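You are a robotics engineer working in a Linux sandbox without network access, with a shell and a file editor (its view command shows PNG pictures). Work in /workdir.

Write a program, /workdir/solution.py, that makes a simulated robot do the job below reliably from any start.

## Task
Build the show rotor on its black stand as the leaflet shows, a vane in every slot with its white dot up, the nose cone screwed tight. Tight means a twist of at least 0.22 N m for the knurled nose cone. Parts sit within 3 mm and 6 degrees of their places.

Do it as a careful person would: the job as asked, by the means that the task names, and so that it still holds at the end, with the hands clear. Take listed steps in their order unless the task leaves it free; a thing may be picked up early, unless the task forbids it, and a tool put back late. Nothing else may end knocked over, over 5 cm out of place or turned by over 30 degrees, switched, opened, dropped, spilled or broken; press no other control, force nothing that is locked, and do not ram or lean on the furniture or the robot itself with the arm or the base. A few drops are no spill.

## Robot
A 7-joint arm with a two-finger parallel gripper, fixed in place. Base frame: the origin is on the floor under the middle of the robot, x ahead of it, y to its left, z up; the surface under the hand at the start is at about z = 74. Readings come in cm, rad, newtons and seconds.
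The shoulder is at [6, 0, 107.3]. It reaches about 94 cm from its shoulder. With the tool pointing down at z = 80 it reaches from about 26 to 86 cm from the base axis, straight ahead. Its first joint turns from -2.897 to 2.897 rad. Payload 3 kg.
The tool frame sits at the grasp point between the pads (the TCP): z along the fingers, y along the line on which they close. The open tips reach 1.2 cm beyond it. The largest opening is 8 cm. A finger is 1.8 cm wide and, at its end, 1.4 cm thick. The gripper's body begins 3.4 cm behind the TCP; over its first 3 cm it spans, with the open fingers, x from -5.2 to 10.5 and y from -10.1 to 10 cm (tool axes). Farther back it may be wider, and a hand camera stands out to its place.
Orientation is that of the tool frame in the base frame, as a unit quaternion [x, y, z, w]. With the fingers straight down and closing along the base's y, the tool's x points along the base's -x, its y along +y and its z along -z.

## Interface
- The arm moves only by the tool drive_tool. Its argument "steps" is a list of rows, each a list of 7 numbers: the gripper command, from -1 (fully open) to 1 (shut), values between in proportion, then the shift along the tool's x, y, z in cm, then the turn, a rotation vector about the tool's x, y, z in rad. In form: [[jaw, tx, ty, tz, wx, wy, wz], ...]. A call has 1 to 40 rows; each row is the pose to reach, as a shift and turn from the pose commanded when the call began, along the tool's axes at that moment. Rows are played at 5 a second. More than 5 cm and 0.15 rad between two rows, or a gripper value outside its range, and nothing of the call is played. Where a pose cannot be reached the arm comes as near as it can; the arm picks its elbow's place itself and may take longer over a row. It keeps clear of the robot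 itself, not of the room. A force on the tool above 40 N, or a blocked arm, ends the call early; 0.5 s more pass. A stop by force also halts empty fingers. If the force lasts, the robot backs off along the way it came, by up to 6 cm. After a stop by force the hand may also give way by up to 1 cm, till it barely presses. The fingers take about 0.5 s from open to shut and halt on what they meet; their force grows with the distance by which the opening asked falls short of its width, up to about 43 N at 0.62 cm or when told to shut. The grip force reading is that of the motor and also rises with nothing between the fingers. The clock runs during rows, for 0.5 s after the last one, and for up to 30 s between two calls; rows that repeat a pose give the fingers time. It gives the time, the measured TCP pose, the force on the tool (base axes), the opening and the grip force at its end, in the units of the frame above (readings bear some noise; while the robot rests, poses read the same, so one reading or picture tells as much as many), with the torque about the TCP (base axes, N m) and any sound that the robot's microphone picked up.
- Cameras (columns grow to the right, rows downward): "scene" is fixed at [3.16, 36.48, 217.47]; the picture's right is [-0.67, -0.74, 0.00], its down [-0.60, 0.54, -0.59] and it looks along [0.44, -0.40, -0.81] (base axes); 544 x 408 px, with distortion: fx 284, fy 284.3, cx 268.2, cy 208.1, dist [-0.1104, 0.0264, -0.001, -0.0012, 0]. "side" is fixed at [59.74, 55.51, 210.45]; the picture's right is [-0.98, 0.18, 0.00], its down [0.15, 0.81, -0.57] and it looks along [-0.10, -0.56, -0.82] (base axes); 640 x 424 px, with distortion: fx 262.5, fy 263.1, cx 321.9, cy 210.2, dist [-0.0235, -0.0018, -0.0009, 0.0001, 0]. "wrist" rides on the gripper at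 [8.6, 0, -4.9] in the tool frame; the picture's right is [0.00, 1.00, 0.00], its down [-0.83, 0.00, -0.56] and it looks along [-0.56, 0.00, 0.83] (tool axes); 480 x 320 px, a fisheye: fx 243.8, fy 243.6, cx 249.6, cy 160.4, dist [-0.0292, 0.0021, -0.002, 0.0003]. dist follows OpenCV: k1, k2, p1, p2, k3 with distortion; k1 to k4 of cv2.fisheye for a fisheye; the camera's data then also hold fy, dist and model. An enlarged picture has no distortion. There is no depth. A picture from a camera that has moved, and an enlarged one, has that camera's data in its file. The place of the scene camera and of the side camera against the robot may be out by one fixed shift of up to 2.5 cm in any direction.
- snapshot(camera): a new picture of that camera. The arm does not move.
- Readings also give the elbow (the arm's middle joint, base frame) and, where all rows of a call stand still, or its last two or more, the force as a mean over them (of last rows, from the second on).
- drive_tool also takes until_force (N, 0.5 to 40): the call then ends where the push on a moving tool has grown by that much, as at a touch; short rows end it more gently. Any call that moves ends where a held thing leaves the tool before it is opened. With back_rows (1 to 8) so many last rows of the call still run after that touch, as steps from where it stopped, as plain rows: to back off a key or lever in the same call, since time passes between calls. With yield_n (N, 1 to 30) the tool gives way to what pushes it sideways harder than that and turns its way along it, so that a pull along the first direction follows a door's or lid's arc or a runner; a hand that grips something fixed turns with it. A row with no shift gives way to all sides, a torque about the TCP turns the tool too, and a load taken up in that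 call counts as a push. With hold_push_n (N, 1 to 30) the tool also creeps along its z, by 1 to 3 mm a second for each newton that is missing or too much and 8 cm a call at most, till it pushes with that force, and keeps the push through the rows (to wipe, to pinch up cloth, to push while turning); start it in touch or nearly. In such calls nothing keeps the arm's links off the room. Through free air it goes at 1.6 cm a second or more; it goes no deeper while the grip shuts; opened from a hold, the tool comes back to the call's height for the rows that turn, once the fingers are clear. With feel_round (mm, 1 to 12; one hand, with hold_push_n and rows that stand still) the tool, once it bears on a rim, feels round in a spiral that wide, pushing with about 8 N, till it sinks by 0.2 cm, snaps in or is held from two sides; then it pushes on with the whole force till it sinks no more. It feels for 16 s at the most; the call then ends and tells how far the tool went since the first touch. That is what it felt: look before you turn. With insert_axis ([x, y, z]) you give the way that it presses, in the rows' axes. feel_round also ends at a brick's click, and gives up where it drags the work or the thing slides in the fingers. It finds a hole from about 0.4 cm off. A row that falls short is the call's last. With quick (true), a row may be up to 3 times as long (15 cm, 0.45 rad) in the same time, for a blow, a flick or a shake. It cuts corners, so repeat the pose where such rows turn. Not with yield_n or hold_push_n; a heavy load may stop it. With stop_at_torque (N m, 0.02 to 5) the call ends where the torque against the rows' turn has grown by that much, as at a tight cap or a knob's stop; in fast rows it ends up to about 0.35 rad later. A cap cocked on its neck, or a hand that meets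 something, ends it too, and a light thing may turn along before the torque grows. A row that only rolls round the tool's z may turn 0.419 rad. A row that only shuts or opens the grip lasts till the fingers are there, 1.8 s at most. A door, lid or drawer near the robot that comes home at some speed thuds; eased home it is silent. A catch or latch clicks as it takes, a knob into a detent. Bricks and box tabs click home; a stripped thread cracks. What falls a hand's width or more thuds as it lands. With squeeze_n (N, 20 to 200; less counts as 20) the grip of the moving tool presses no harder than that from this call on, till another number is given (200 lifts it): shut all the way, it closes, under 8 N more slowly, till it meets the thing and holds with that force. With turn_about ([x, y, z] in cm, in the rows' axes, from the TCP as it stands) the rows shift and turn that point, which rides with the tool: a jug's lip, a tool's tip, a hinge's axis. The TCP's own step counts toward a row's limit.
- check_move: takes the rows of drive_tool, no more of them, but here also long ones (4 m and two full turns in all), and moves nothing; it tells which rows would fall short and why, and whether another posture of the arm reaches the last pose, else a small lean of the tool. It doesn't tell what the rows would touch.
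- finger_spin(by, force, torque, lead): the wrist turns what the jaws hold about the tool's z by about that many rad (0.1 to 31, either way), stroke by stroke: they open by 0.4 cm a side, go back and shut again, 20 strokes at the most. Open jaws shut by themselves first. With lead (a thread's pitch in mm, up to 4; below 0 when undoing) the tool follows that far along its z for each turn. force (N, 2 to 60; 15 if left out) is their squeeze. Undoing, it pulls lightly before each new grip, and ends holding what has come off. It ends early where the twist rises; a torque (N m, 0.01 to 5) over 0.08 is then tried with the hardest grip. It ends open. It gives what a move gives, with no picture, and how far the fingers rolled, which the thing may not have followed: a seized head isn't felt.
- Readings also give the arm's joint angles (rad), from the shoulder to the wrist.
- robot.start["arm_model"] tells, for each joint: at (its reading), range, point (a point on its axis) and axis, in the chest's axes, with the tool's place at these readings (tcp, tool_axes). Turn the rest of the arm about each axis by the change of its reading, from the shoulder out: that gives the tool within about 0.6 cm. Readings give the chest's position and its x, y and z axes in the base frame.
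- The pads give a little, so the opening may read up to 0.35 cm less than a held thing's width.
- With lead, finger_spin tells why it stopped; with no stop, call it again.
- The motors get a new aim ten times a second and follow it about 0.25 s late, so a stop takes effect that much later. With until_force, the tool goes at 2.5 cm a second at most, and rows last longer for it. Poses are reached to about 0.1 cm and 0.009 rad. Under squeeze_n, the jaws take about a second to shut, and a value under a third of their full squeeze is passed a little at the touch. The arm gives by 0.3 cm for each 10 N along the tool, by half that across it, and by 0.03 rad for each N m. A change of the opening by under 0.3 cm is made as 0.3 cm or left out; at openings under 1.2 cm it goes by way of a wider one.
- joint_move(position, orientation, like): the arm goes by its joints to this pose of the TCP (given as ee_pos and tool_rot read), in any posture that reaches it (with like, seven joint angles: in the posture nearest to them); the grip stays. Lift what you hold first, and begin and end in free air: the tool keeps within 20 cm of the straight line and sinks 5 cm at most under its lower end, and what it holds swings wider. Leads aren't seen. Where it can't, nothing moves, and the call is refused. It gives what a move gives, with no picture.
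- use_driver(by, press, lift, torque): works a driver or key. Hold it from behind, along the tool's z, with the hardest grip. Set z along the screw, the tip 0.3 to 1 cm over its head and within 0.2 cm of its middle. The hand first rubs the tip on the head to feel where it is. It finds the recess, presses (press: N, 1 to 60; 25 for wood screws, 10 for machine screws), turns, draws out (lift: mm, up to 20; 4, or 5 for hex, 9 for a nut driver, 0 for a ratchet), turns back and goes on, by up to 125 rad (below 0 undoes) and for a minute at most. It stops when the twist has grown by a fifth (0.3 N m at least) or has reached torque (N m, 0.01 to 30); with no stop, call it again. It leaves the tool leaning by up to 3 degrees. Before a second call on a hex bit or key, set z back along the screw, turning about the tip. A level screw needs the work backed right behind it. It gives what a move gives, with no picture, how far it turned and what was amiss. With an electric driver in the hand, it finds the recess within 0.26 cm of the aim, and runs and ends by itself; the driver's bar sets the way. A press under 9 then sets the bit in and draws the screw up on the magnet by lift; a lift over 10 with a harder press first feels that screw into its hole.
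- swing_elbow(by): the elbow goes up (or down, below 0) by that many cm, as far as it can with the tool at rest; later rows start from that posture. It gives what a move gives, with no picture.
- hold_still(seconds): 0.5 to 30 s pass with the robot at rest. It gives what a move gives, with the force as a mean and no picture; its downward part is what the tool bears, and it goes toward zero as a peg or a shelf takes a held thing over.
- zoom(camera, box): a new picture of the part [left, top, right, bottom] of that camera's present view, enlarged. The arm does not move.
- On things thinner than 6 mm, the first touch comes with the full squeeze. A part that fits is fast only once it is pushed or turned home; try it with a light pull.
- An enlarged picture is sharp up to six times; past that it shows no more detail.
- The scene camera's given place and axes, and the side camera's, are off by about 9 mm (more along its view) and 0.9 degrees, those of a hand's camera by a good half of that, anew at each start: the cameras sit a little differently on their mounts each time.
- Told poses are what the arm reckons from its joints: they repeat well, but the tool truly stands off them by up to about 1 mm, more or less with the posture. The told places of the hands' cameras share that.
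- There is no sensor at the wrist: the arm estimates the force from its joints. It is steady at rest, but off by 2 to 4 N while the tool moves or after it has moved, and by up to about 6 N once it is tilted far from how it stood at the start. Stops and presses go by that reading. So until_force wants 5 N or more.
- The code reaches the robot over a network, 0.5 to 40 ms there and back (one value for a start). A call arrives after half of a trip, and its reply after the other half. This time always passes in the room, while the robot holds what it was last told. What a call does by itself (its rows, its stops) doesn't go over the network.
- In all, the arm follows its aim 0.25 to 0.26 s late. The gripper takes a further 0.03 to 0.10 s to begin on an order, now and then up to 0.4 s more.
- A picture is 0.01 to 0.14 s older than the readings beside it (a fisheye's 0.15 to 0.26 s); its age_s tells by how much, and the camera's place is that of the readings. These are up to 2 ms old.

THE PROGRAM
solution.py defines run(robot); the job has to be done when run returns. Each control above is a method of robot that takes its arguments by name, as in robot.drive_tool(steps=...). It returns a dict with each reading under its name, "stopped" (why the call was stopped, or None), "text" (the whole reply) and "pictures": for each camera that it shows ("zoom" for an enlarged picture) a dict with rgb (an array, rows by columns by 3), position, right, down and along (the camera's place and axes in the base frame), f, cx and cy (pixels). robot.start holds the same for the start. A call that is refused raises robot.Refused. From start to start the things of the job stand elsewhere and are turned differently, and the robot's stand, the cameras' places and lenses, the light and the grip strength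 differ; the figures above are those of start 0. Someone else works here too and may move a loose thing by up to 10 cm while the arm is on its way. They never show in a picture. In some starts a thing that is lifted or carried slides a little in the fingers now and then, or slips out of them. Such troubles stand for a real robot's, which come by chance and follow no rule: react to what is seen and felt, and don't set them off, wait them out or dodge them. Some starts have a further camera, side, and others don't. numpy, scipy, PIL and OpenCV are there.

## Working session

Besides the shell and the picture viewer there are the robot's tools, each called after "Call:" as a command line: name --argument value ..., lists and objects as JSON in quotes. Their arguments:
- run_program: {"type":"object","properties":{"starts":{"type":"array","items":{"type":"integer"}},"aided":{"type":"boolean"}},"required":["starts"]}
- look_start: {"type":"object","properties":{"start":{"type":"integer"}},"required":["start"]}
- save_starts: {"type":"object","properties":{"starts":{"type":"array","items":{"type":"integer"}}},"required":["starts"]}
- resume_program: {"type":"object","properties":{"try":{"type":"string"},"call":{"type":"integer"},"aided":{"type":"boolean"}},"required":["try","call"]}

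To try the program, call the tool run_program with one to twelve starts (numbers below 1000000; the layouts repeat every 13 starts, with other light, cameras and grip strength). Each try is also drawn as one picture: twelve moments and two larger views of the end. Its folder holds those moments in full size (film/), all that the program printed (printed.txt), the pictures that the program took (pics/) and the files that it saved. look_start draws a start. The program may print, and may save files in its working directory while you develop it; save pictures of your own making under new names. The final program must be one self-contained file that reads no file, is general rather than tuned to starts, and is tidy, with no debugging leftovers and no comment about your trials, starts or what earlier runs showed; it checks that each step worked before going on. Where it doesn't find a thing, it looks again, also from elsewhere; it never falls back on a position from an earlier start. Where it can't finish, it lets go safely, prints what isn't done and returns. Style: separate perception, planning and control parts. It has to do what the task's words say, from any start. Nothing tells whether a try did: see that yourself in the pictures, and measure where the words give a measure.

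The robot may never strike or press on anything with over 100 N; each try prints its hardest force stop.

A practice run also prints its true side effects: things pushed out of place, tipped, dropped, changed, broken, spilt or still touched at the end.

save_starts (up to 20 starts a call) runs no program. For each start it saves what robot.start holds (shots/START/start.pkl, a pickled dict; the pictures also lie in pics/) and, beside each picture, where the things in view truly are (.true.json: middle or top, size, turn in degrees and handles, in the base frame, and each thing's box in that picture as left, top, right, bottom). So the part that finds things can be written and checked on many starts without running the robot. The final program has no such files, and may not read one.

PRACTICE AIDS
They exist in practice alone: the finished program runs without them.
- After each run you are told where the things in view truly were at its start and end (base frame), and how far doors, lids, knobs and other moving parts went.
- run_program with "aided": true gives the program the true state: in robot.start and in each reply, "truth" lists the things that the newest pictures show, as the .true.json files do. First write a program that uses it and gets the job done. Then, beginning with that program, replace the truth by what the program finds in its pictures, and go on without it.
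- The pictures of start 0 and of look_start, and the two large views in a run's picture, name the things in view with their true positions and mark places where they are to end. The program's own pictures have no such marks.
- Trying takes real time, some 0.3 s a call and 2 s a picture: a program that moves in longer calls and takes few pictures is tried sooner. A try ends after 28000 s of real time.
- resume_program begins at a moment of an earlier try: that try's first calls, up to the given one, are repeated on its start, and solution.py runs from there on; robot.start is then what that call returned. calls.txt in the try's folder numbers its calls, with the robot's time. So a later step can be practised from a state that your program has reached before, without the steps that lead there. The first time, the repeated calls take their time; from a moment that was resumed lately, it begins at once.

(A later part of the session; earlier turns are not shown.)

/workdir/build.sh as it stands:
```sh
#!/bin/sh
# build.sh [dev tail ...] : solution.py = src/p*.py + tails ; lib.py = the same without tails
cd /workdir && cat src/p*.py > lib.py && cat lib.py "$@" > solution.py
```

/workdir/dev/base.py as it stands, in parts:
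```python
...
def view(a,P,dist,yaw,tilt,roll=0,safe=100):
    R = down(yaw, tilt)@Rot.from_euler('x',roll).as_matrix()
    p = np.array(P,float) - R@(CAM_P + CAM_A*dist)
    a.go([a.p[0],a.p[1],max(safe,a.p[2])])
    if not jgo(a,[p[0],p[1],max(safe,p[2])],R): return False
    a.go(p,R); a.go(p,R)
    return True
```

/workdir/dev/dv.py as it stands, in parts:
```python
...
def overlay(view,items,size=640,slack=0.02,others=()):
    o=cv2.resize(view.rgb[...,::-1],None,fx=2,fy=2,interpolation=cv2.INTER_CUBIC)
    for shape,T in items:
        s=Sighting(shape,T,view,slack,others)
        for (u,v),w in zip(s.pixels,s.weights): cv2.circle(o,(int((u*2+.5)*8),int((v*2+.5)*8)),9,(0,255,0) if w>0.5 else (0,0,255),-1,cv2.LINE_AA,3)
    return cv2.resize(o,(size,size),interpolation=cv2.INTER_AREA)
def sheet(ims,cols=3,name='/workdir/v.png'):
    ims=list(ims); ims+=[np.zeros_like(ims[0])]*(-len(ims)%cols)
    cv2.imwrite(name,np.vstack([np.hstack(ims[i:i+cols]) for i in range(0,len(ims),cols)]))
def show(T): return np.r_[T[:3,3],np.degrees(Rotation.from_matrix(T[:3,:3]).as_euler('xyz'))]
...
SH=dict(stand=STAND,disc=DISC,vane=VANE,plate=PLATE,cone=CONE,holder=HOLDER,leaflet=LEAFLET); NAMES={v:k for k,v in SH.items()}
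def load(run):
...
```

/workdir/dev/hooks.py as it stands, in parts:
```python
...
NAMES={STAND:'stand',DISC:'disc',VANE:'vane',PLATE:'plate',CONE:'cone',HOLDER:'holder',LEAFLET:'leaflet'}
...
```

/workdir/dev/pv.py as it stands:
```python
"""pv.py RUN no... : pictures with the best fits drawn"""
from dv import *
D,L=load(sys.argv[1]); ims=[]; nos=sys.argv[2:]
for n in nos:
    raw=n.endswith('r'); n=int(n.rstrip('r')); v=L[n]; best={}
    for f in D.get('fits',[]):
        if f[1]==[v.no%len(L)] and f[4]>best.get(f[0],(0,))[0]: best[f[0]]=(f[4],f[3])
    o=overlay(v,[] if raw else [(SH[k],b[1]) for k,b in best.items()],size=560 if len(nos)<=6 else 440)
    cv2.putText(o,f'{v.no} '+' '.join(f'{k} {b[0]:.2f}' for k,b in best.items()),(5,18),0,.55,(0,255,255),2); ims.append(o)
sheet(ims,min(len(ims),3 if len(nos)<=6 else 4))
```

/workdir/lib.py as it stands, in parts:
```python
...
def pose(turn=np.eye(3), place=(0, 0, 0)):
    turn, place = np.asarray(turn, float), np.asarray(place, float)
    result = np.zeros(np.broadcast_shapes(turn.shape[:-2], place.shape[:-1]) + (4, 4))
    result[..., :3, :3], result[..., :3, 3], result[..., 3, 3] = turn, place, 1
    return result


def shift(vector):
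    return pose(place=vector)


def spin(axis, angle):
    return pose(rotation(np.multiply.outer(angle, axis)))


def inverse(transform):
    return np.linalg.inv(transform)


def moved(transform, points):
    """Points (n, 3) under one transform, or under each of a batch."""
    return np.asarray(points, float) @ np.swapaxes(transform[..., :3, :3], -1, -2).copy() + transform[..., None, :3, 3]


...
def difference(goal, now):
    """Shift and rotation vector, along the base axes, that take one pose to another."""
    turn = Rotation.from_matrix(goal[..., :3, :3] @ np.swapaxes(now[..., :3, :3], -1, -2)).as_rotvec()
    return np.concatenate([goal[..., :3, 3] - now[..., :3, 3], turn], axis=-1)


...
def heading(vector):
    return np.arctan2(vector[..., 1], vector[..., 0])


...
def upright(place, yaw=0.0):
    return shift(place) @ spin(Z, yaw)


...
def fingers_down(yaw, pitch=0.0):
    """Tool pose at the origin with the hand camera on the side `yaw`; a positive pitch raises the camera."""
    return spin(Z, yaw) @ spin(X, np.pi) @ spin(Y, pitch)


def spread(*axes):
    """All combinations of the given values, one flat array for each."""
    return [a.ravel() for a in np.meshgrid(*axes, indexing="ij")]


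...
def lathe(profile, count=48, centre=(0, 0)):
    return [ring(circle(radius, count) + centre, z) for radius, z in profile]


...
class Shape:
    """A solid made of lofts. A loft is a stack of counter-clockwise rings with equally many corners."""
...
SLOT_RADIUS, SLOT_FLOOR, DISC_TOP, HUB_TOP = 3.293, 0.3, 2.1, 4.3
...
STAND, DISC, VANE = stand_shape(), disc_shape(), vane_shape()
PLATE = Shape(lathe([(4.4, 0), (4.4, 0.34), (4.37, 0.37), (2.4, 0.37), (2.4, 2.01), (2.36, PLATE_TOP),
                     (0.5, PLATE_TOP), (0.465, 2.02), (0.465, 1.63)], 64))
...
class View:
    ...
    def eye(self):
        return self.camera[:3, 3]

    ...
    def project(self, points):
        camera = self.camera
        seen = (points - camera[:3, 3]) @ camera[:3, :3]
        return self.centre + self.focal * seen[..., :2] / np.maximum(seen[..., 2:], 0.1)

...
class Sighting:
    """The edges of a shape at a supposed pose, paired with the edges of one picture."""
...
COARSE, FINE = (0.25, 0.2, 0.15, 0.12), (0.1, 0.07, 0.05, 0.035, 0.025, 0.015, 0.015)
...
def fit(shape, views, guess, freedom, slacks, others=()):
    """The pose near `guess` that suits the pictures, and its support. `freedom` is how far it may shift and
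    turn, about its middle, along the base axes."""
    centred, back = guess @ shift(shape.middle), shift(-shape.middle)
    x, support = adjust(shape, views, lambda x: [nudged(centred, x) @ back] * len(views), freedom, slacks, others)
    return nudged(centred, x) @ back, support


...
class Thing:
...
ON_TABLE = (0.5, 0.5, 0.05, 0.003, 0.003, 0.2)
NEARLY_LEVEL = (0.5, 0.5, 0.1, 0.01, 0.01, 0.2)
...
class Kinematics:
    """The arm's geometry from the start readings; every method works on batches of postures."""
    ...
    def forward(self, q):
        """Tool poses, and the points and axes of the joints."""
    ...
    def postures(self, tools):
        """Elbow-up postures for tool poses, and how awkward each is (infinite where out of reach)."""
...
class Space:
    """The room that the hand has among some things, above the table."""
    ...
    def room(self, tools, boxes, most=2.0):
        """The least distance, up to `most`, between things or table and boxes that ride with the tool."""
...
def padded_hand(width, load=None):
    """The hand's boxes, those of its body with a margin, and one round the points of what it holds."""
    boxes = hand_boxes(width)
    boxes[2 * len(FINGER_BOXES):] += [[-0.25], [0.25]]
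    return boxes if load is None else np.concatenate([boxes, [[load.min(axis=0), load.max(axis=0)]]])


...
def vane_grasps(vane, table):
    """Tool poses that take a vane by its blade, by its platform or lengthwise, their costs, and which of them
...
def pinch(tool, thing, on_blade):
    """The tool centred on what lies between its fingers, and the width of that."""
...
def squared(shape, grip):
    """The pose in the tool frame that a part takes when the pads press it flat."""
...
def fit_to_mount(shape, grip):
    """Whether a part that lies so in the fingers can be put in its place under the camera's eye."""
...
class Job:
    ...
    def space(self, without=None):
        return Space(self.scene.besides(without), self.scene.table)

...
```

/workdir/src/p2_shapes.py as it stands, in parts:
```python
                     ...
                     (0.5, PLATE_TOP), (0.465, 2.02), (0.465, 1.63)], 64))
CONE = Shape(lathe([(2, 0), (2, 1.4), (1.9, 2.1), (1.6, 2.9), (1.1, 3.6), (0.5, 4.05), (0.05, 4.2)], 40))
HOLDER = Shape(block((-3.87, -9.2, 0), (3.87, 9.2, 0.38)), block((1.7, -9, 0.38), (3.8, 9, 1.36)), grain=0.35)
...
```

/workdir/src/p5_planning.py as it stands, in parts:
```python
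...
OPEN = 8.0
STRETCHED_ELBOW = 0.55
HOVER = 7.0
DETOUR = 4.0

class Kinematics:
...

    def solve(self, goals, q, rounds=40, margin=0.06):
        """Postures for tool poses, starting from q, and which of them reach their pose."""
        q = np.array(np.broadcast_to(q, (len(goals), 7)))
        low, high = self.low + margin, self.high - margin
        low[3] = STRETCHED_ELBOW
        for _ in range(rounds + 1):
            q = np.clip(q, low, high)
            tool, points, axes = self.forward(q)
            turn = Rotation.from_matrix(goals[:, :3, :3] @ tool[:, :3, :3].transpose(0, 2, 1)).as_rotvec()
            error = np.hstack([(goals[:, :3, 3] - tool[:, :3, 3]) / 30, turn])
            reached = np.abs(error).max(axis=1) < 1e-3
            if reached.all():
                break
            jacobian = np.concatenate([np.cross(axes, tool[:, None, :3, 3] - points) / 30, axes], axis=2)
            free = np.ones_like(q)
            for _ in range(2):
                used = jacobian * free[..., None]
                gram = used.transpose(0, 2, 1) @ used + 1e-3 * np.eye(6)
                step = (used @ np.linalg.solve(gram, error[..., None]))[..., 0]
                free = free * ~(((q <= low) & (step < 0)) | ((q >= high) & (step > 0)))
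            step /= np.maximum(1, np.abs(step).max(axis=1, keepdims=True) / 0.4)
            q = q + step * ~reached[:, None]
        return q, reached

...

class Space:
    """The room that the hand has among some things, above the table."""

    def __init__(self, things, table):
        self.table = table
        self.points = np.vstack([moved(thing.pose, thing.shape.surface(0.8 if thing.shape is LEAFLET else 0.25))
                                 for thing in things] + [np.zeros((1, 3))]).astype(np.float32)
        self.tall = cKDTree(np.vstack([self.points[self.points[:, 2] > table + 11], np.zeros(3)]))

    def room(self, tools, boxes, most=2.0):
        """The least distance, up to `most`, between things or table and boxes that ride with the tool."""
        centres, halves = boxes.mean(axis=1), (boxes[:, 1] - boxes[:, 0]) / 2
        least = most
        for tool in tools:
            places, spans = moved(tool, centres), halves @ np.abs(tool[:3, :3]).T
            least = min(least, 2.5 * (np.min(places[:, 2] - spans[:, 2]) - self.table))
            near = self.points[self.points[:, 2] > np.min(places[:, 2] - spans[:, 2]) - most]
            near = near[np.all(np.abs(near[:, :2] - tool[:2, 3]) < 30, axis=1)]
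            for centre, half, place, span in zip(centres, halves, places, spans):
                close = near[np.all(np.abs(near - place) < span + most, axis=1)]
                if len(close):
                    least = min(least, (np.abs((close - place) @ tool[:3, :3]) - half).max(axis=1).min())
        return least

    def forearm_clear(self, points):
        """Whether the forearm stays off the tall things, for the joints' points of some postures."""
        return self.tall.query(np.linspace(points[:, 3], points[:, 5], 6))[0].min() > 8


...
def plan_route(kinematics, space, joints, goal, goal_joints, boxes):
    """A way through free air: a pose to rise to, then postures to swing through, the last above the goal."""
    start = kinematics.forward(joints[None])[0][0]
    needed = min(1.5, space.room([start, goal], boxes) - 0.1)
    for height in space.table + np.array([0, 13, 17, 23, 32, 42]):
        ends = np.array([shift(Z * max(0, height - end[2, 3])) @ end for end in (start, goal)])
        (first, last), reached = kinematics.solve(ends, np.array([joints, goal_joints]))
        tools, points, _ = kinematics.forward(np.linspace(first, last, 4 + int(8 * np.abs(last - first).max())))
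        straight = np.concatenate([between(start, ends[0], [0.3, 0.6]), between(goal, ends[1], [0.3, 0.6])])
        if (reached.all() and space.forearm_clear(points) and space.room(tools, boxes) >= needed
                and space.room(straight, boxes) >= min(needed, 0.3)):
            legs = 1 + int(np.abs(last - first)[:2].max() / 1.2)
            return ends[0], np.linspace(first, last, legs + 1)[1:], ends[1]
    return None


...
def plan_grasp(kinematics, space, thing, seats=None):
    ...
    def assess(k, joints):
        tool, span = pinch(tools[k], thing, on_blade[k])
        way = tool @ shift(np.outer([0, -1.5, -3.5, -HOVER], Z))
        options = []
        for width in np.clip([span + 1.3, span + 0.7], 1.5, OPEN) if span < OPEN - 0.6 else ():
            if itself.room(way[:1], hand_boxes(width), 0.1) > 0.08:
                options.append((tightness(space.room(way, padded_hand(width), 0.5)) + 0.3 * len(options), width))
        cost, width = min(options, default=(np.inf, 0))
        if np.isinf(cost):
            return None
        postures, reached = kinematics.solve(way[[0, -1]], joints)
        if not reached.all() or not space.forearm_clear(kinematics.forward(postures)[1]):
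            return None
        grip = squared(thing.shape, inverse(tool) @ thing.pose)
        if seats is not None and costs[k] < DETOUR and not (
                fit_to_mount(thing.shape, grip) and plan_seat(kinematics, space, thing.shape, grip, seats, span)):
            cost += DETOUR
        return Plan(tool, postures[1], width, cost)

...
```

```bash
cd /workdir && head -12 runs/010*/printed.txt; python3 dev/pv.py 010 12r 13r 14r 15r 26 27 28 30 31 32 16r 18r
```

```text
cal 0.80 [57.503 16.021 73.979 -0.044  0.044 90.075]
svvvvvvvvvvpdclhh
a pose is out of reach
 #19 inspect disc True [52.75 42.84 74.   -0.06  0.05 79.39] sup 0.79 0.79 0.80 0.82 0.80 0.79
  line True None off [ 0.033  0.023 -0.018 -0.004 -0.002  0.   ] F [-0.9  0.6  2.1] T [0.01, 0.01, 0.01]
 #20 tool-in-part [  0.03  -0.03   3.54   0.12  -0.25 145.53] w 3.76 sup 0.78
 #21 tool-in-part [  0.03  -0.03   3.54   0.13  -0.23 145.51] w 3.76 sup 0.78
 base [57.506 16.036 73.988 -0.042  0.042 90.292] 0.7225434876361074 corr [-0.008  0.     0.038  0.001  0.002  0.002]
  line True None off [ 0.02   0.015  0.084  0.    -0.002 -0.001] F [1.  0.5 2. ] T [-0.08, 0.22, 0.19]
 #22 tool-in-part [  0.03  -0.03   3.54   0.17  -0.23 145.43] w 3.76 sup 0.79
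 part [ 0.017 -0.016  5.022 -0.085 -0.062  0.209]
 after [ 0.015 -0.008  5.021 -0.027  0.008  0.244] 0.8023880012199452
```

View /workdir/v.png

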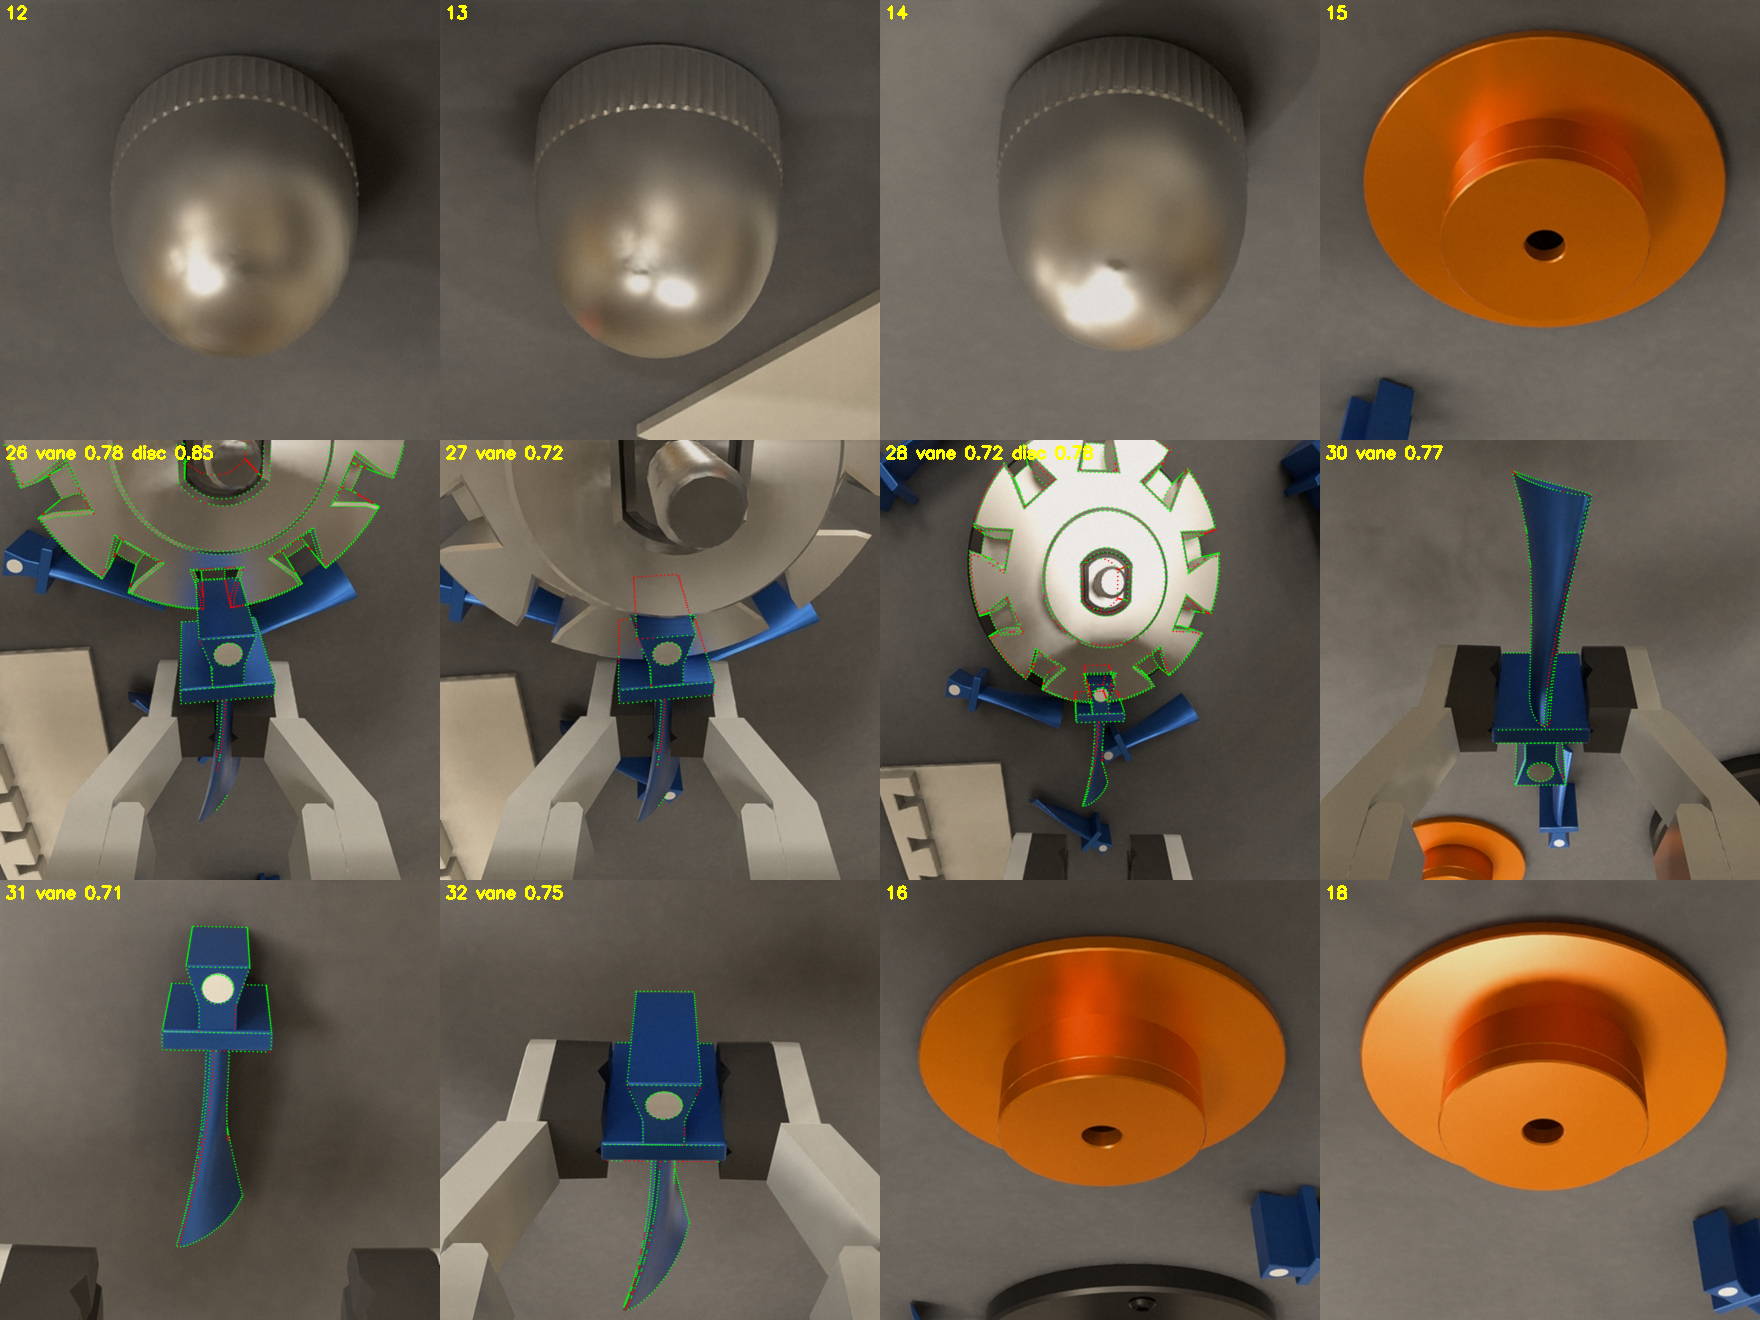

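```bash
cd /workdir && cat > dev/t15.py <<'EOF'
from dv import *
D,L=load('010'); st=pickle.load(open('/workdir/shots/0/start.pkl','rb')); K=Kinematics(st)
T=[Thing(SH[n],p) for n,p in D['things']]
for t in T: print(NAMES[t.shape],show(t.pose))
f=[f for f in D['fits'] if f[1]==[31]][-1]
th=min([t for t in T if t.shape is VANE],key=lambda t:np.linalg.norm(t.pose[:3,3]-f[3][:3,3])); th.pose=f[3]
sp=Space([t for t in T if t is not th],D['table'])
seats=T[1].pose[None]@spin(Z,np.pi/5)@shift((SLOT_RADIUS+.045,0,SLOT_FLOOR))
tools,costs,ob=vane_grasps(th,D['table'])
for k in np.argsort(costs)[:4]:
    tool,span=pinch(tools[k],th,ob[k]); grip=squared(VANE,inverse(tool)@th.pose)
    tl=seats@inverse(grip)
    print(costs[k],span,show(inverse(grip)@spin(X,np.pi)),fit_to_mount(VANE,grip),K.postures(tool[None]),K.postures(tl),sp.room(tl,padded_hand(span+1),0.5),[sp.room(tl,padded_hand(span+1)[i:i+1],0.5) for i in range(12)])
EOF
python3 dev/t15.py
```

```text
stand [57.503 16.021 73.979 -0.044  0.044 90.075]
disc [57.507 16.04  78.999 -0.071  0.053 90.318]
vane [57.507 19.253 79.572  1.074  5.689 90.087]
vane [ 73.463  51.492  73.979   0.      0.    -12.   ]
vane [ 65.176  20.572  73.979   0.      0.    156.   ]
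vane [ 56.306  33.159  73.979   0.      0.    -36.   ]
vane [  57.026   25.629   73.979    0.       0.    -156.   ]
vane [  67.241   12.359   73.979    0.       0.    -144.   ]
vane [52.193 50.825 73.979  0.     0.     0.   ]
vane [  60.841  -10.191   73.979    0.       0.    -144.   ]
vane [ 47.193   9.943  73.979   0.      0.    132.   ]
vane [40.014 28.903 80.937  0.388  1.362 39.593]
plate [46.135  1.4   73.947 -0.008 -0.022 -0.201]
cone [87.397 -8.575 73.979 -0.002  0.001  0.077]
leaflet [76.191 20.725 74.009 -0.046  0.095 -1.37 ]
holder [67.37  35.961 73.949 -0.015  0.061  0.023]
holder [67.369 -4.077 73.955  0.007  0.059  0.033]
0.009439510239319548 0.5926406203868928 [  2.964  -0.054   1.611  -0.    -10.28  180.   ] True (array([[0.701, 0.504, 0.001, 2.289, 0.004, 0.558, 0.008]]), array([0.])) (array([[-2.144, -0.684,  2.742,  1.936,  2.742, -0.456,  1.972]]), array([inf])) 0.5 [0.5, 0.5, 0.5, 0.5, 0.5, 0.5, 0.5, 0.5, 0.5, 0.5, 0.5, 0.5]
0.2 0.5626344593096166 [  2.754  -0.041   1.45    0.      1.72  180.   ] True (array([[ 0.701,  0.474,  0.001,  2.436, -0.001,  0.232,  0.013]]), array([0.])) (array([[-2.145, -0.596,  2.742,  2.076,  2.742, -0.292,  1.998]]), array([inf])) 0.43890952741226674 [0.5, 0.5, 0.5, 0.5, np.float64(0.43890952741226674), np.float64(0.48120650302156265), 0.5, 0.5, 0.5, 0.5, 0.5, 0.5]
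0.2188790204786391 0.6584740394725901 [  3.245  -0.09    1.713  -0.    -22.28  180.   ] True (array([[0.699, 0.58 , 0.001, 2.112, 0.005, 0.868, 0.006]]), array([0.])) (array([[-2.149, -0.737,  2.742,  1.893,  2.742, -0.456,  1.965]]), array([inf])) 0.5 [0.5, 0.5, 0.5, 0.5, 0.5, 0.5, 0.5, 0.5, 0.5, 0.5, 0.5, 0.5]
0.6094395102393195 0.8028071996711947 [  3.988  -0.123   1.612  -0.    -10.28  180.   ] True (array([[0.699, 0.522, 0.001, 2.253, 0.003, 0.576, 0.007]]), array([0.])) (array([[-2.124, -0.683,  2.742,  1.94 ,  2.742, -0.456,  1.991]]), array([inf])) 0.5 [0.5, 0.5, 0.5, 0.5, 0.5, 0.5, 0.5, 0.5, 0.5, 0.5, 0.5, 0.5]
```

```bash
cd /workdir && cat > dev/t16.py <<'EOF'
from dv import *
st=pickle.load(open('/workdir/shots/0/start.pkl','rb')); K=Kinematics(st); print(K.low,K.high)
def solve(goals,q):
    q=q.copy(); free=np.array([1,1,0,1,1,1,1.])
    for _ in range(30):
        tool,points,axes=K.forward(q)
        e=difference(goals,tool)/[30,30,30,1,1,1]
        J=np.concatenate([np.cross(axes,tool[:,None,:3,3]-points)/30,axes],axis=2)*free[:,None]
        step=(J@np.linalg.solve(J.transpose(0,2,1)@J+1e-3*np.eye(6),e[...,None]))[...,0]
        q+=step/np.maximum(1,np.abs(step).max(axis=1,keepdims=True)/0.4)
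    return q,np.abs(e).max(axis=1),points[:,3]
for r,z,p in [(54,81,.2),(54,81,0),(40,76,.2),(35,76,.2),(70,76,.2)]:
  for rel in (-45,):
    tool=shift((6+r,0,z))@fingers_down(np.radians(rel),p)
    s=np.array([-.9,-.6,-.4,-.2,0,.2,.4,.6,.9]); q=np.tile([0,0.4,0,1.9,0,.6,2.3],(len(s),1)); q[:,2]=s
    q,e,el=solve(np.array([tool]*len(s)),q); print(r,z,p,rel); print(np.column_stack([q,e,el]).round(2))
EOF
python3 dev/t16.py
```

```text
[-2.862 -1.728 -2.862  0.105 -2.862 -0.576 -3.648] [2.862 1.728 2.862 3.037 2.862 3.124 2.077]
54 81 0.2 -45
[[  1.03   0.73  -0.9    2.26   0.97   0.46   3.34   0.    24.28  18.07 127.47]
 [  0.7    0.53  -0.6    2.32   0.46   0.29   3.68   0.    25.69  10.52 131.15]
 [  0.45   0.46  -0.4    2.34   0.08   0.25   3.96   0.    26.15   6.22 132.26]
 [  0.21   0.43  -0.2    2.33  -0.25   0.26   4.19   0.    26.38   2.63 132.7 ]
 [ -0.02   0.42   0.     2.31  -0.5    0.29   4.37   0.    26.49  -0.44 132.75]
 [ -0.24   0.44   0.2    2.29  -0.69   0.34   4.51   0.    26.49  -3.3  132.54]
 [ -0.45   0.47   0.4    2.27  -0.86   0.4    4.62   0.    26.39  -6.21 132.07]
 [ -0.65   0.53   0.6    2.25  -1.02   0.49   4.71   0.    26.18  -9.42 131.21]
 [ -0.93   0.69   0.9    2.23  -1.25   0.67   4.83   0.    25.5  -15.42 128.51]]
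54 81 0 -45
[[  0.94   0.71  -0.9    2.18   0.92   0.7    3.32   0.    25.67  15.99 127.92]
 [  0.64   0.54  -0.6    2.22   0.59   0.55   3.52   0.    26.43   9.5  130.97]
 [  0.43   0.48  -0.4    2.23   0.39   0.49   3.66   0.    26.66   6.01 131.89]
 [  0.22   0.45  -0.2    2.24   0.19   0.47   3.79   0.    26.78   2.91 132.35]
 [ -0.     0.44   0.     2.25   0.     0.46   3.93   0.    26.81   0.   132.49]
 [ -0.22   0.45   0.2    2.24  -0.19   0.47   4.06   0.    26.78  -2.91 132.35]
 [ -0.43   0.48   0.4    2.23  -0.39   0.49   4.2    0.    26.66  -6.01 131.89]
 [ -0.64   0.54   0.6    2.22  -0.59   0.55   4.33   0.    26.43  -9.5  130.97]
 [ -0.94   0.71   0.9    2.18  -0.92   0.7    4.54   0.    25.67 -15.99 127.92]]
40 76 0.2 -45
[[  0.77   0.71  -0.9    2.39  -1.83  -0.4    5.86   0.    28.03  12.46 127.96]
 [  0.53   0.46  -0.6    2.69  -0.8   -0.14   4.73   0.02  25.81   5.4  132.72]
 [  0.28   0.41  -0.4    2.62  -1.14  -0.03   4.99   0.    25.82   2.28 133.18]
 [  0.05   0.4   -0.2    2.58  -1.33   0.05   5.13   0.    25.72  -0.56 133.34]
 [ -0.16   0.39   0.     2.57  -1.42   0.12   5.18   0.    25.45  -3.06 133.37]
 [ -0.36   0.4    0.2    2.56  -1.48   0.19   5.2    0.    25.08  -5.51 133.25]
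 [ -0.57   0.43   0.4    2.56  -1.53   0.27   5.22   0.    24.59  -8.14 132.91]
 [ -0.78   0.48   0.6    2.56  -1.58   0.36   5.22   0.    23.91 -11.2  132.23]
 [ -1.1    0.64   0.9    2.56  -1.67   0.57   5.2    0.    22.11 -17.55 129.66]]
35 76 0.2 -45
[[  0.79   0.55  -0.9    2.71  -1.3   -0.29   5.23   0.    25.3   10.26 131.59]
 [  0.63   0.41  -0.6    2.87  -0.36  -0.21   4.37   0.    23.95   7.39 133.59]
 [  0.24   0.38  -0.4    2.62  -1.76  -0.02   5.57   0.    25.1    1.4  133.78]
 [  0.03   0.35  -0.2    2.64  -1.73   0.05   5.51   0.    24.61  -1.08 134.13]
 [ -0.18   0.34   0.     2.65  -1.73   0.11   5.47   0.    24.16  -3.31 134.26]
 [ -0.39   0.35   0.2    2.66  -1.73   0.18   5.44   0.    23.67  -5.51 134.22]
 [ -0.6    0.37   0.4    2.66  -1.74   0.25   5.41   0.    23.11  -7.86 134.01]
 [ -0.82   0.41   0.6    2.67  -1.75   0.33   5.38   0.    22.37 -10.62 133.51]
 [ -1.15   0.55   0.9    2.69  -1.78   0.52   5.32   0.    20.46 -16.55 131.48]]
70 76 0.2 -45
[[  0.77   1.2   -0.9    1.58   1.04   0.76   3.45   0.    32.91  17.25 114.07]
 [  0.56   1.01  -0.6    1.62   0.63   0.58   3.63   0.    34.22  12.1  118.48]
 [  0.38   0.92  -0.4    1.65   0.32   0.51   3.81   0.    34.82   8.2  120.33]
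 [  0.2    0.88  -0.2    1.66   0.     0.49   4.     0.    35.2    4.19 121.34]
 [  0.01   0.86   0.     1.65  -0.3    0.51   4.19   0.    35.38   0.29 121.6 ]
 [ -0.17   0.88   0.2    1.63  -0.56   0.56   4.34   0.    35.37  -3.39 121.2 ]
 [ -0.34   0.93   0.4    1.61  -0.8    0.64   4.46   0.    35.21  -6.88 120.23]
 [ -0.49   1.     0.6    1.59  -1.01   0.74   4.55   0.    34.88 -10.24 118.64]
 [ -0.69   1.17   0.9    1.56  -1.32   0.94   4.64   0.    34.06 -14.95 114.81]]
```

```bash
cd /workdir && cat > dev/t17.py <<'EOF'
from dv import *
from scipy.optimize import minimize
D,L=load('010'); V=[L[i] for i in (12,13,14)]
def cone(p):
    R,h,r,a,b,H=p; s=np.array([0,.15,.3,.45,.6,.72,.82,.9,.96,.995])
    return Shape(lathe([(R,0),(R,h)]+list(zip(r*(1-s**a)**b,h+0.03+(H-h-0.03)*s)),40))
p=np.array([2,1.2,1.9,2,.6,4.2]); T=upright((87.6,-8.5,73.98))
T,s=fit(cone(p),V,T,ON_TABLE,COARSE+FINE); print(show(T),s)
for slack in (.15,.1,.07,.05,.03,.03,.02,.02):
    sh=cone(p); S=[Sighting(sh,T,v,slack,()) for v in V]
    # every sample keeps its place on the profile
    def warp(q,pts):
        R,h,r,a,b,H=p; R2,h2,r2,a2,b2,H2=q; z=pts[:,2]; s=np.clip((z-h-.03)/(H-h-.03),0,.995); band=z<h+.01
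        k=np.where(band,R2/R,r2*(1-s**a2)**b2/(r*(1-s**a)**b)); z2=np.where(band,z*h2/h,h2+.03+(H2-h2-.03)*s)
        return np.c_[pts[:,:2]*k[:,None],z2]
    def res(x):
        out=[x[:6]/[.05,.3,.3,1,.3,.03],x[6:]/[.5,.5,.03]]
        for s in S: out.append(s.scale*(np.sum((s.view.project(moved(shift(x[6:])@T,warp(p+x[:6],s.points)))-s.pixels)*s.normals,1)-s.offsets))
        return np.concatenate(out)
    x=least_squares(res,np.zeros(9)).x; p=p+x[:6]; T=shift(x[6:])@T; print(p,T[:3,3],np.mean(np.concatenate([s.weights for s in S])))
sheet([overlay(v,[(cone(p),T)],600) for v in V])
R,h,r,a,b,H=p; s=np.array([0,.15,.3,.45,.6,.72,.82,.9,.96,.995]); print(np.c_[r*(1-s**a)**b,h+0.03+(H-h-0.03)*s])
V=[L[i] for i in (15,16,17,18)]; print([ (lambda r:(show(r[0]),r[1]))(fit(PLATE,[v],upright((46.1,1.4,74)),NEARLY_LEVEL,COARSE+FINE)) for v in V])
EOF
python3 dev/t17.py
```

```text
[87.628 -8.444 73.992 -0.003  0.031  1.085] 0.3996478904403413
[2.022 1.21  1.959 1.892 0.587 4.203] [87.655 -8.436 74.006] 0.8171292403857533
[2.04  1.209 1.99  1.855 0.602 4.208] [87.667 -8.441 74.029] 0.8119560673871064
[2.043 1.213 2.009 1.829 0.613 4.216] [87.669 -8.443 74.044] 0.7849058164295895
[2.044 1.213 2.013 1.875 0.637 4.229] [87.67  -8.445 74.05 ] 0.7628018852291256
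[2.044 1.21  2.012 1.912 0.655 4.238] [87.67  -8.446 74.055] 0.6889508892601506
[2.044 1.208 2.012 1.959 0.679 4.251] [87.669 -8.446 74.058] 0.6905660382173557
[2.045 1.201 2.011 2.003 0.702 4.26 ] [87.668 -8.445 74.066] 0.5985702492773172
[2.045 1.196 2.009 2.054 0.731 4.275] [87.668 -8.445 74.069] 0.6023678611796317
[[2.009 1.226]
 [1.98  1.684]
 [1.884 2.141]
 [1.716 2.598]
 [1.466 3.056]
 [1.194 3.421]
 [0.903 3.726]
 [0.607 3.97 ]
 [0.318 4.153]
 [0.071 4.26 ]]
[(array([46.134,  1.46 , 74.013, -0.121,  0.121,  1.15 ]), np.float64(0.7878256575528854)), (array([46.149,  1.415, 74.016, -0.173,  0.052,  0.975]), np.float64(0.8016803927533329)), (array([46.152,  1.456, 73.965, -0.061,  0.086,  1.023]), np.float64(0.8242440296067568)), (array([46.15 ,  1.459, 74.018,  0.103,  0.042,  1.828]), np.float64(0.8102898577531467))]
```

View /workdir/v.png

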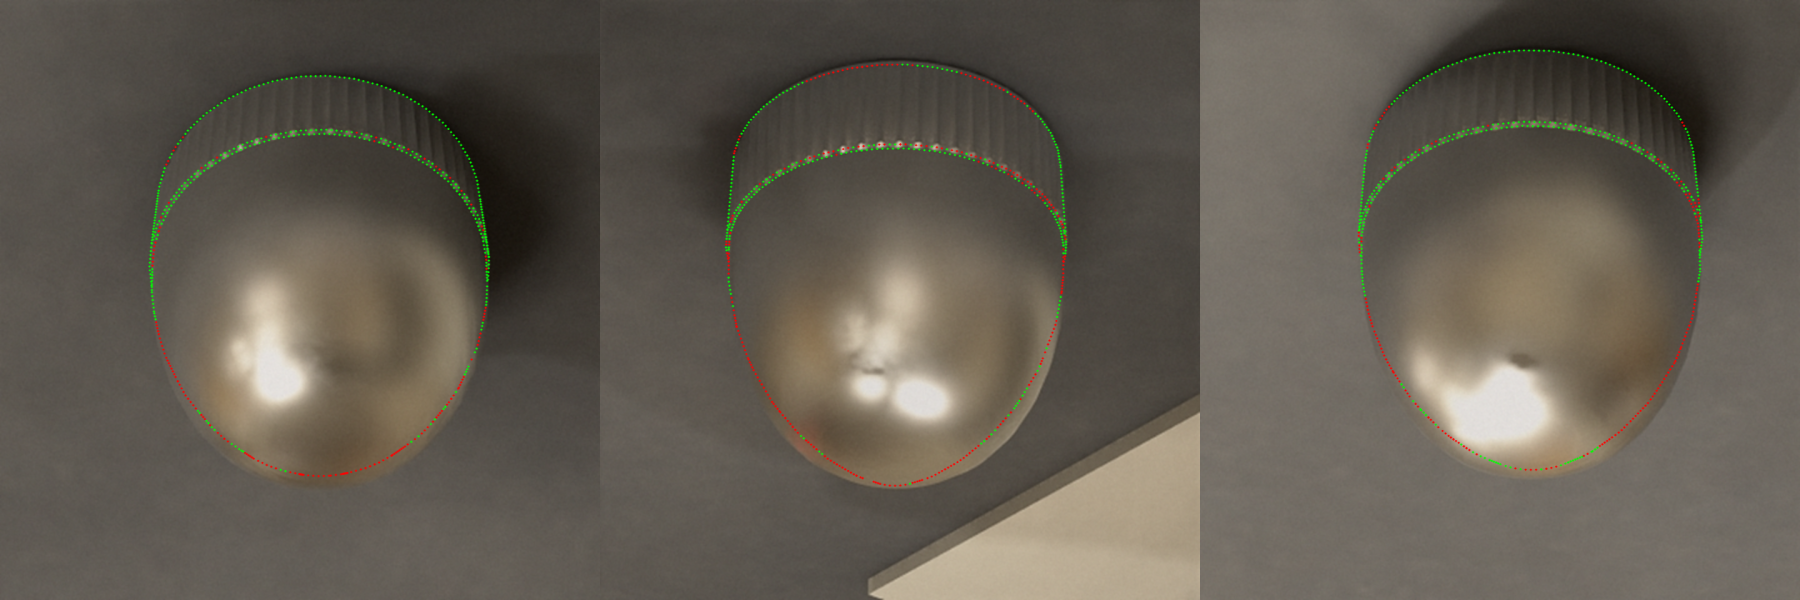

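```bash
cd /workdir && sed -i 's/p=np.array(\[2,1.2,1.9,2,.6,4.2\])/p=np.array([2.03,1.2,2.0,2,.47,4.2])/; s/for slack in (.15,.1,.07,.05,.03,.03,.02,.02)/for slack in (.07,.05,.03,.03,.02,.02)/; s/s=np.array(\[0,.15,.3,.45,.6,.72,.82,.9,.96,.995\])/s=np.sin(np.linspace(0,1.48,14))/g; /^V=\[L\[i\] for i in (15/d' dev/t17.py && python3 dev/t17.py | head -8
```

```text
[87.668 -8.442 74.051  0.223 -0.055 -0.971] 0.5999884451623997
[2.036 1.216 2.004 2.144 0.48  4.194] [87.669 -8.44  74.043] 0.8548157388311154
[2.038 1.217 2.003 2.171 0.476 4.185] [87.668 -8.44  74.043] 0.8389205742058253
[2.039 1.208 2.001 2.195 0.473 4.172] [87.668 -8.44  74.047] 0.7822959733002054
[2.04  1.203 2.    2.204 0.468 4.161] [87.667 -8.439 74.051] 0.7856300119937829
[2.042 1.196 1.999 2.227 0.468 4.151] [87.667 -8.438 74.058] 0.7093451814869848
[2.043 1.188 1.998 2.238 0.467 4.142] [87.666 -8.437 74.066] 0.7124995129951935
[[1.998 1.218]
```

View /workdir/v.png

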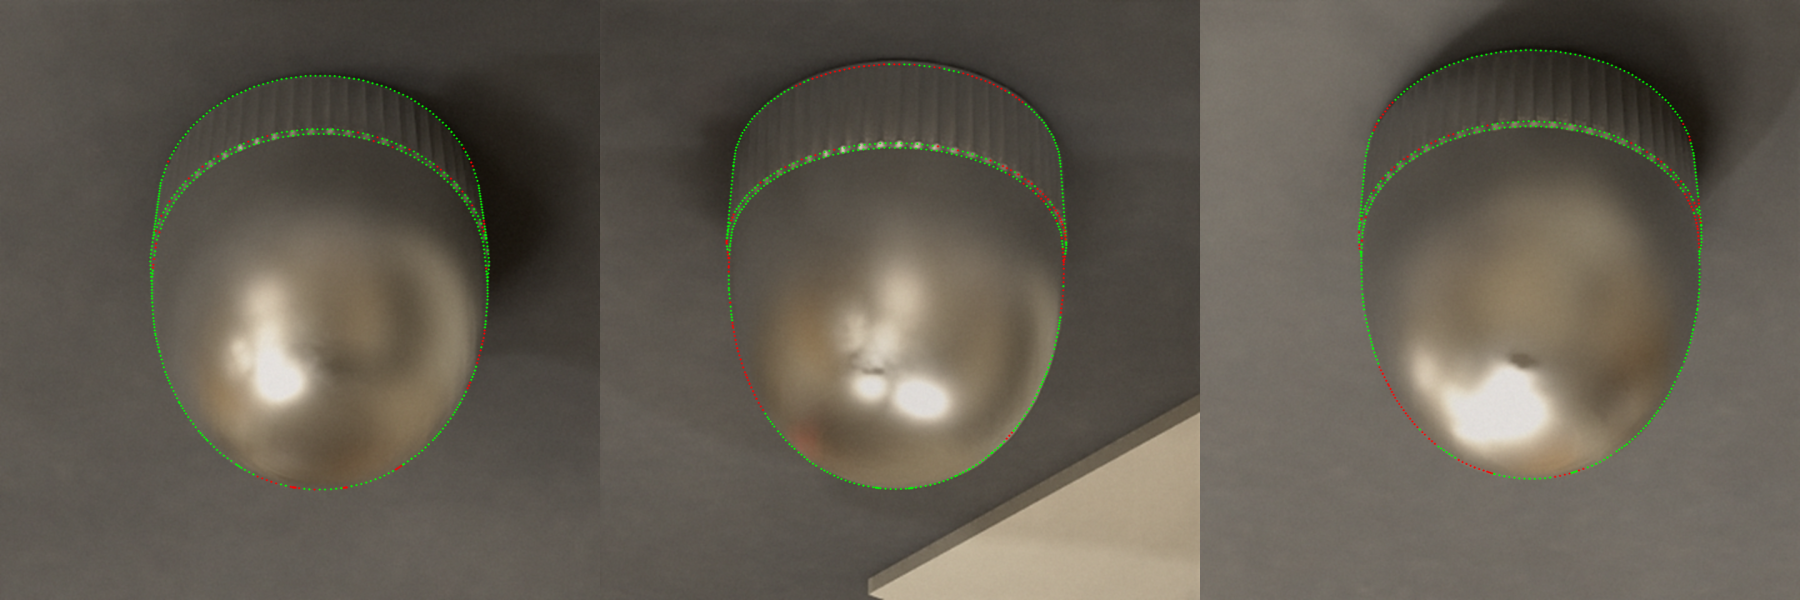

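```bash
cd /workdir && python3 - <<'EOF'
import re
def sub(path,a,b):
    s=open(path).read(); assert s.count(a)==1,(path,a,s.count(a)); open(path,'w').write(s.replace(a,b))
sub('src/p2_shapes.py',"CONE = Shape(lathe([(2, 0), (2, 1.4), (1.9, 2.1), (1.6, 2.9), (1.1, 3.6), (0.5, 4.05), (0.05, 4.2)], 40))",
"CONE = Shape(lathe([(2.04, 0), (2.04, 1.2)] + [(2 * (1 - s ** 2.17) ** 0.475, 1.24 + 2.96 * s)\n                                               for s in np.sin(np.linspace(0, 1.48, 12))], 40))")
s=open('src/p5_planning.py').read()
a=s.index('    def solve(self'); b=s.index('class Space')
s=s[:a]+'''    def solve(self, goals, q, free=np.ones(7), rounds=25):
        """Postures for tool poses, found from q by moving the free joints, and which of them reach their pose."""
        q = np.array(np.broadcast_to(q, (len(goals), 7)))
        todo, reached = np.arange(len(q)), np.zeros(len(q), bool)
        for _ in range(rounds):
            tool, points, axes = self.forward(q[todo])
            error = difference(goals[todo], tool) / [30, 30, 30, 1, 1, 1]
            jacobian = np.concatenate([np.cross(axes, tool[:, None, :3, 3] - points) / 30, axes], axis=2) * free[:, None]
            gram = jacobian.transpose(0, 2, 1) @ jacobian + 1e-3 * np.eye(6)
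            step = (jacobian @ np.linalg.solve(gram, error[..., None]))[..., 0]
            q[todo] += step / np.maximum(1, np.abs(step).max(axis=1, keepdims=True) / 0.4)
            q[:, 3] = np.maximum(q[:, 3], STRETCHED_ELBOW)
            reached[todo] = np.abs(error).max(axis=1) < 1e-3
            todo = np.flatnonzero(~reached)
            if not len(todo):
                break
        return q, reached & (self.leeway(q)[:, :6].min(axis=1) > 0.02)

    def leeway(self, q):
        return np.minimum(q - self.low, self.high - q)

    def follow(self, goals, q):
        """Postures for tool poses close to those of q, and whether the arm gets to all of them."""
        q, reached = self.solve(np.asarray(goals), q)
        return q, reached.all() and self.leeway(q).min() > 0.02

    def postures(self, tools):
        """Elbow-up postures for tool poses, and how awkward each is (infinite where out of reach)."""
        index, swing = spread(np.arange(len(tools)), ELBOW_SWINGS)
        bearing = heading(tools[index, :3, 3] - self.shoulder)
        q = np.tile([0, 0.4, 0, 1.9, 0, 0.6, 0], (len(index), 1))
        q[:, 0], q[:, 2], q[:, 6] = bearing - swing, swing, np.pi + bearing - heading(tools[index, :3, 0])
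        q, reached = self.solve(tools[index], q, free=np.arange(7) != 2)
        q[:, 6] = (q[:, 6] - self.low[6]) % (2 * np.pi) + self.low[6]
        leeway = self.leeway(q).min(axis=1)
        cost = 0.4 * np.abs(swing) + 2 * np.maximum(0, [0.35 - leeway, 0.9 - q[:, 3], 0.25 - np.abs(q[:, 5])]).sum(axis=0)
        cost = np.where(reached & (leeway > 0.12) & (np.abs(q[:, 4]) < 1.7), cost, np.inf).reshape(len(tools), -1)
        return q.reshape(len(tools), -1, 7)[np.arange(len(tools)), cost.argmin(axis=1)], cost.min(axis=1)


'''+s[b:]
s=s.replace("STRETCHED_ELBOW = 0.55\n","STRETCHED_ELBOW = 0.55\nELBOW_SWINGS = (0, 0.45, -0.45, 0.85, -0.85)\n")
s=s.replace("(first, last), reached = kinematics.solve(ends, np.array([joints, goal_joints]))","(first, last), reached = kinematics.follow(ends, np.array([joints, goal_joints]))").replace("if (reached.all() and space.forearm_clear(points)","if (reached and space.forearm_clear(points)")
s=s.replace("postures, reached = kinematics.solve(way[[0, -1]], joints)\n        if not reached.all() or","postures, reached = kinematics.follow(way[[0, -1]], joints)\n        if not reached or")
open('src/p5_planning.py','w').write(s)
EOF
./build.sh; cat dev/t14.py; python3 dev/t15.py | tail -4 | cut -c1-260
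```

```text
from dv import *
D,L=load('008'); K=Kinematics(pickle.load(open('shots/5/start.pkl','rb'))); sc=Scene(); sc.table=D['table']
th=[Thing(SH[n],T) for n,T in D['things']]; sc.rotor=th[:1]; sc.loose=th[1:14]; sc.furniture=th[14:]
disc=sc.stand.pose@shift(5*Z)
for t in sc.loose:
    seats={DISC:disc@spin(Z,np.array([0,np.pi])),VANE:(disc@shift((3.34,0,.3)))[None]}.get(t.shape,disc@shift(5*Z)@spin(Z,np.arange(6.)))
    t0=time.time(); sp=Space(sc.besides(t),sc.table); p=plan_grasp(K,sp,t,seats); 
    print(NAMES[t.shape],show(t.pose).round(1),'%.2f'%(time.time()-t0),p and (show(inverse(t.pose)@p.tool@spin(X,np.pi)).round(2),round(p.width,2),round(p.cost,2)))
t0=time.time();spot=free_spot(K,sc,sp); print(spot,plan_rest(K,sp,t.shape,inverse(p.tool)@t.pose,spot,4),time.time()-t0)
0.009439510239319548 0.5926406203868928 [  2.964  -0.054   1.611  -0.    -10.28  180.   ] True (array([[0.701, 0.505, 0.   , 2.288, 0.005, 0.558, 0.007]]), array([0.])) (array([[ 0.42 ,  0.404,  0.   ,  2.312, -0.442,  0.423, -1.38 ]]), array([0.])) 0.5 [0.5, 
0.2 0.5626344593096166 [  2.754  -0.041   1.45    0.      1.72  180.   ] True (array([[0.702, 0.475, 0.   , 2.434, 0.   , 0.232, 0.012]]), array([0.036])) (array([[ 0.411,  0.411,  0.   ,  2.302,  0.066,  0.435, -1.853]]), array([0.])) 0.43890952741226674 [0.5
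0.2188790204786391 0.6584740394725901 [  3.245  -0.09    1.713  -0.    -22.28  180.   ] True (array([[0.7  , 0.58 , 0.   , 2.112, 0.005, 0.868, 0.006]]), array([0.])) (array([[ 0.463,  0.412,  0.   ,  2.281, -0.83 ,  0.533, -0.999]]), array([0.])) 0.5 [0.5, 0.
0.6094395102393195 0.8028071996711947 [  3.988  -0.123   1.612  -0.    -10.28  180.   ] True (array([[0.7  , 0.523, 0.   , 2.252, 0.004, 0.576, 0.007]]), array([0.])) (array([[ 0.44 ,  0.402,  0.   ,  2.314, -0.441,  0.426, -1.361]]), array([0.])) 0.5 [0.5, 0.
```

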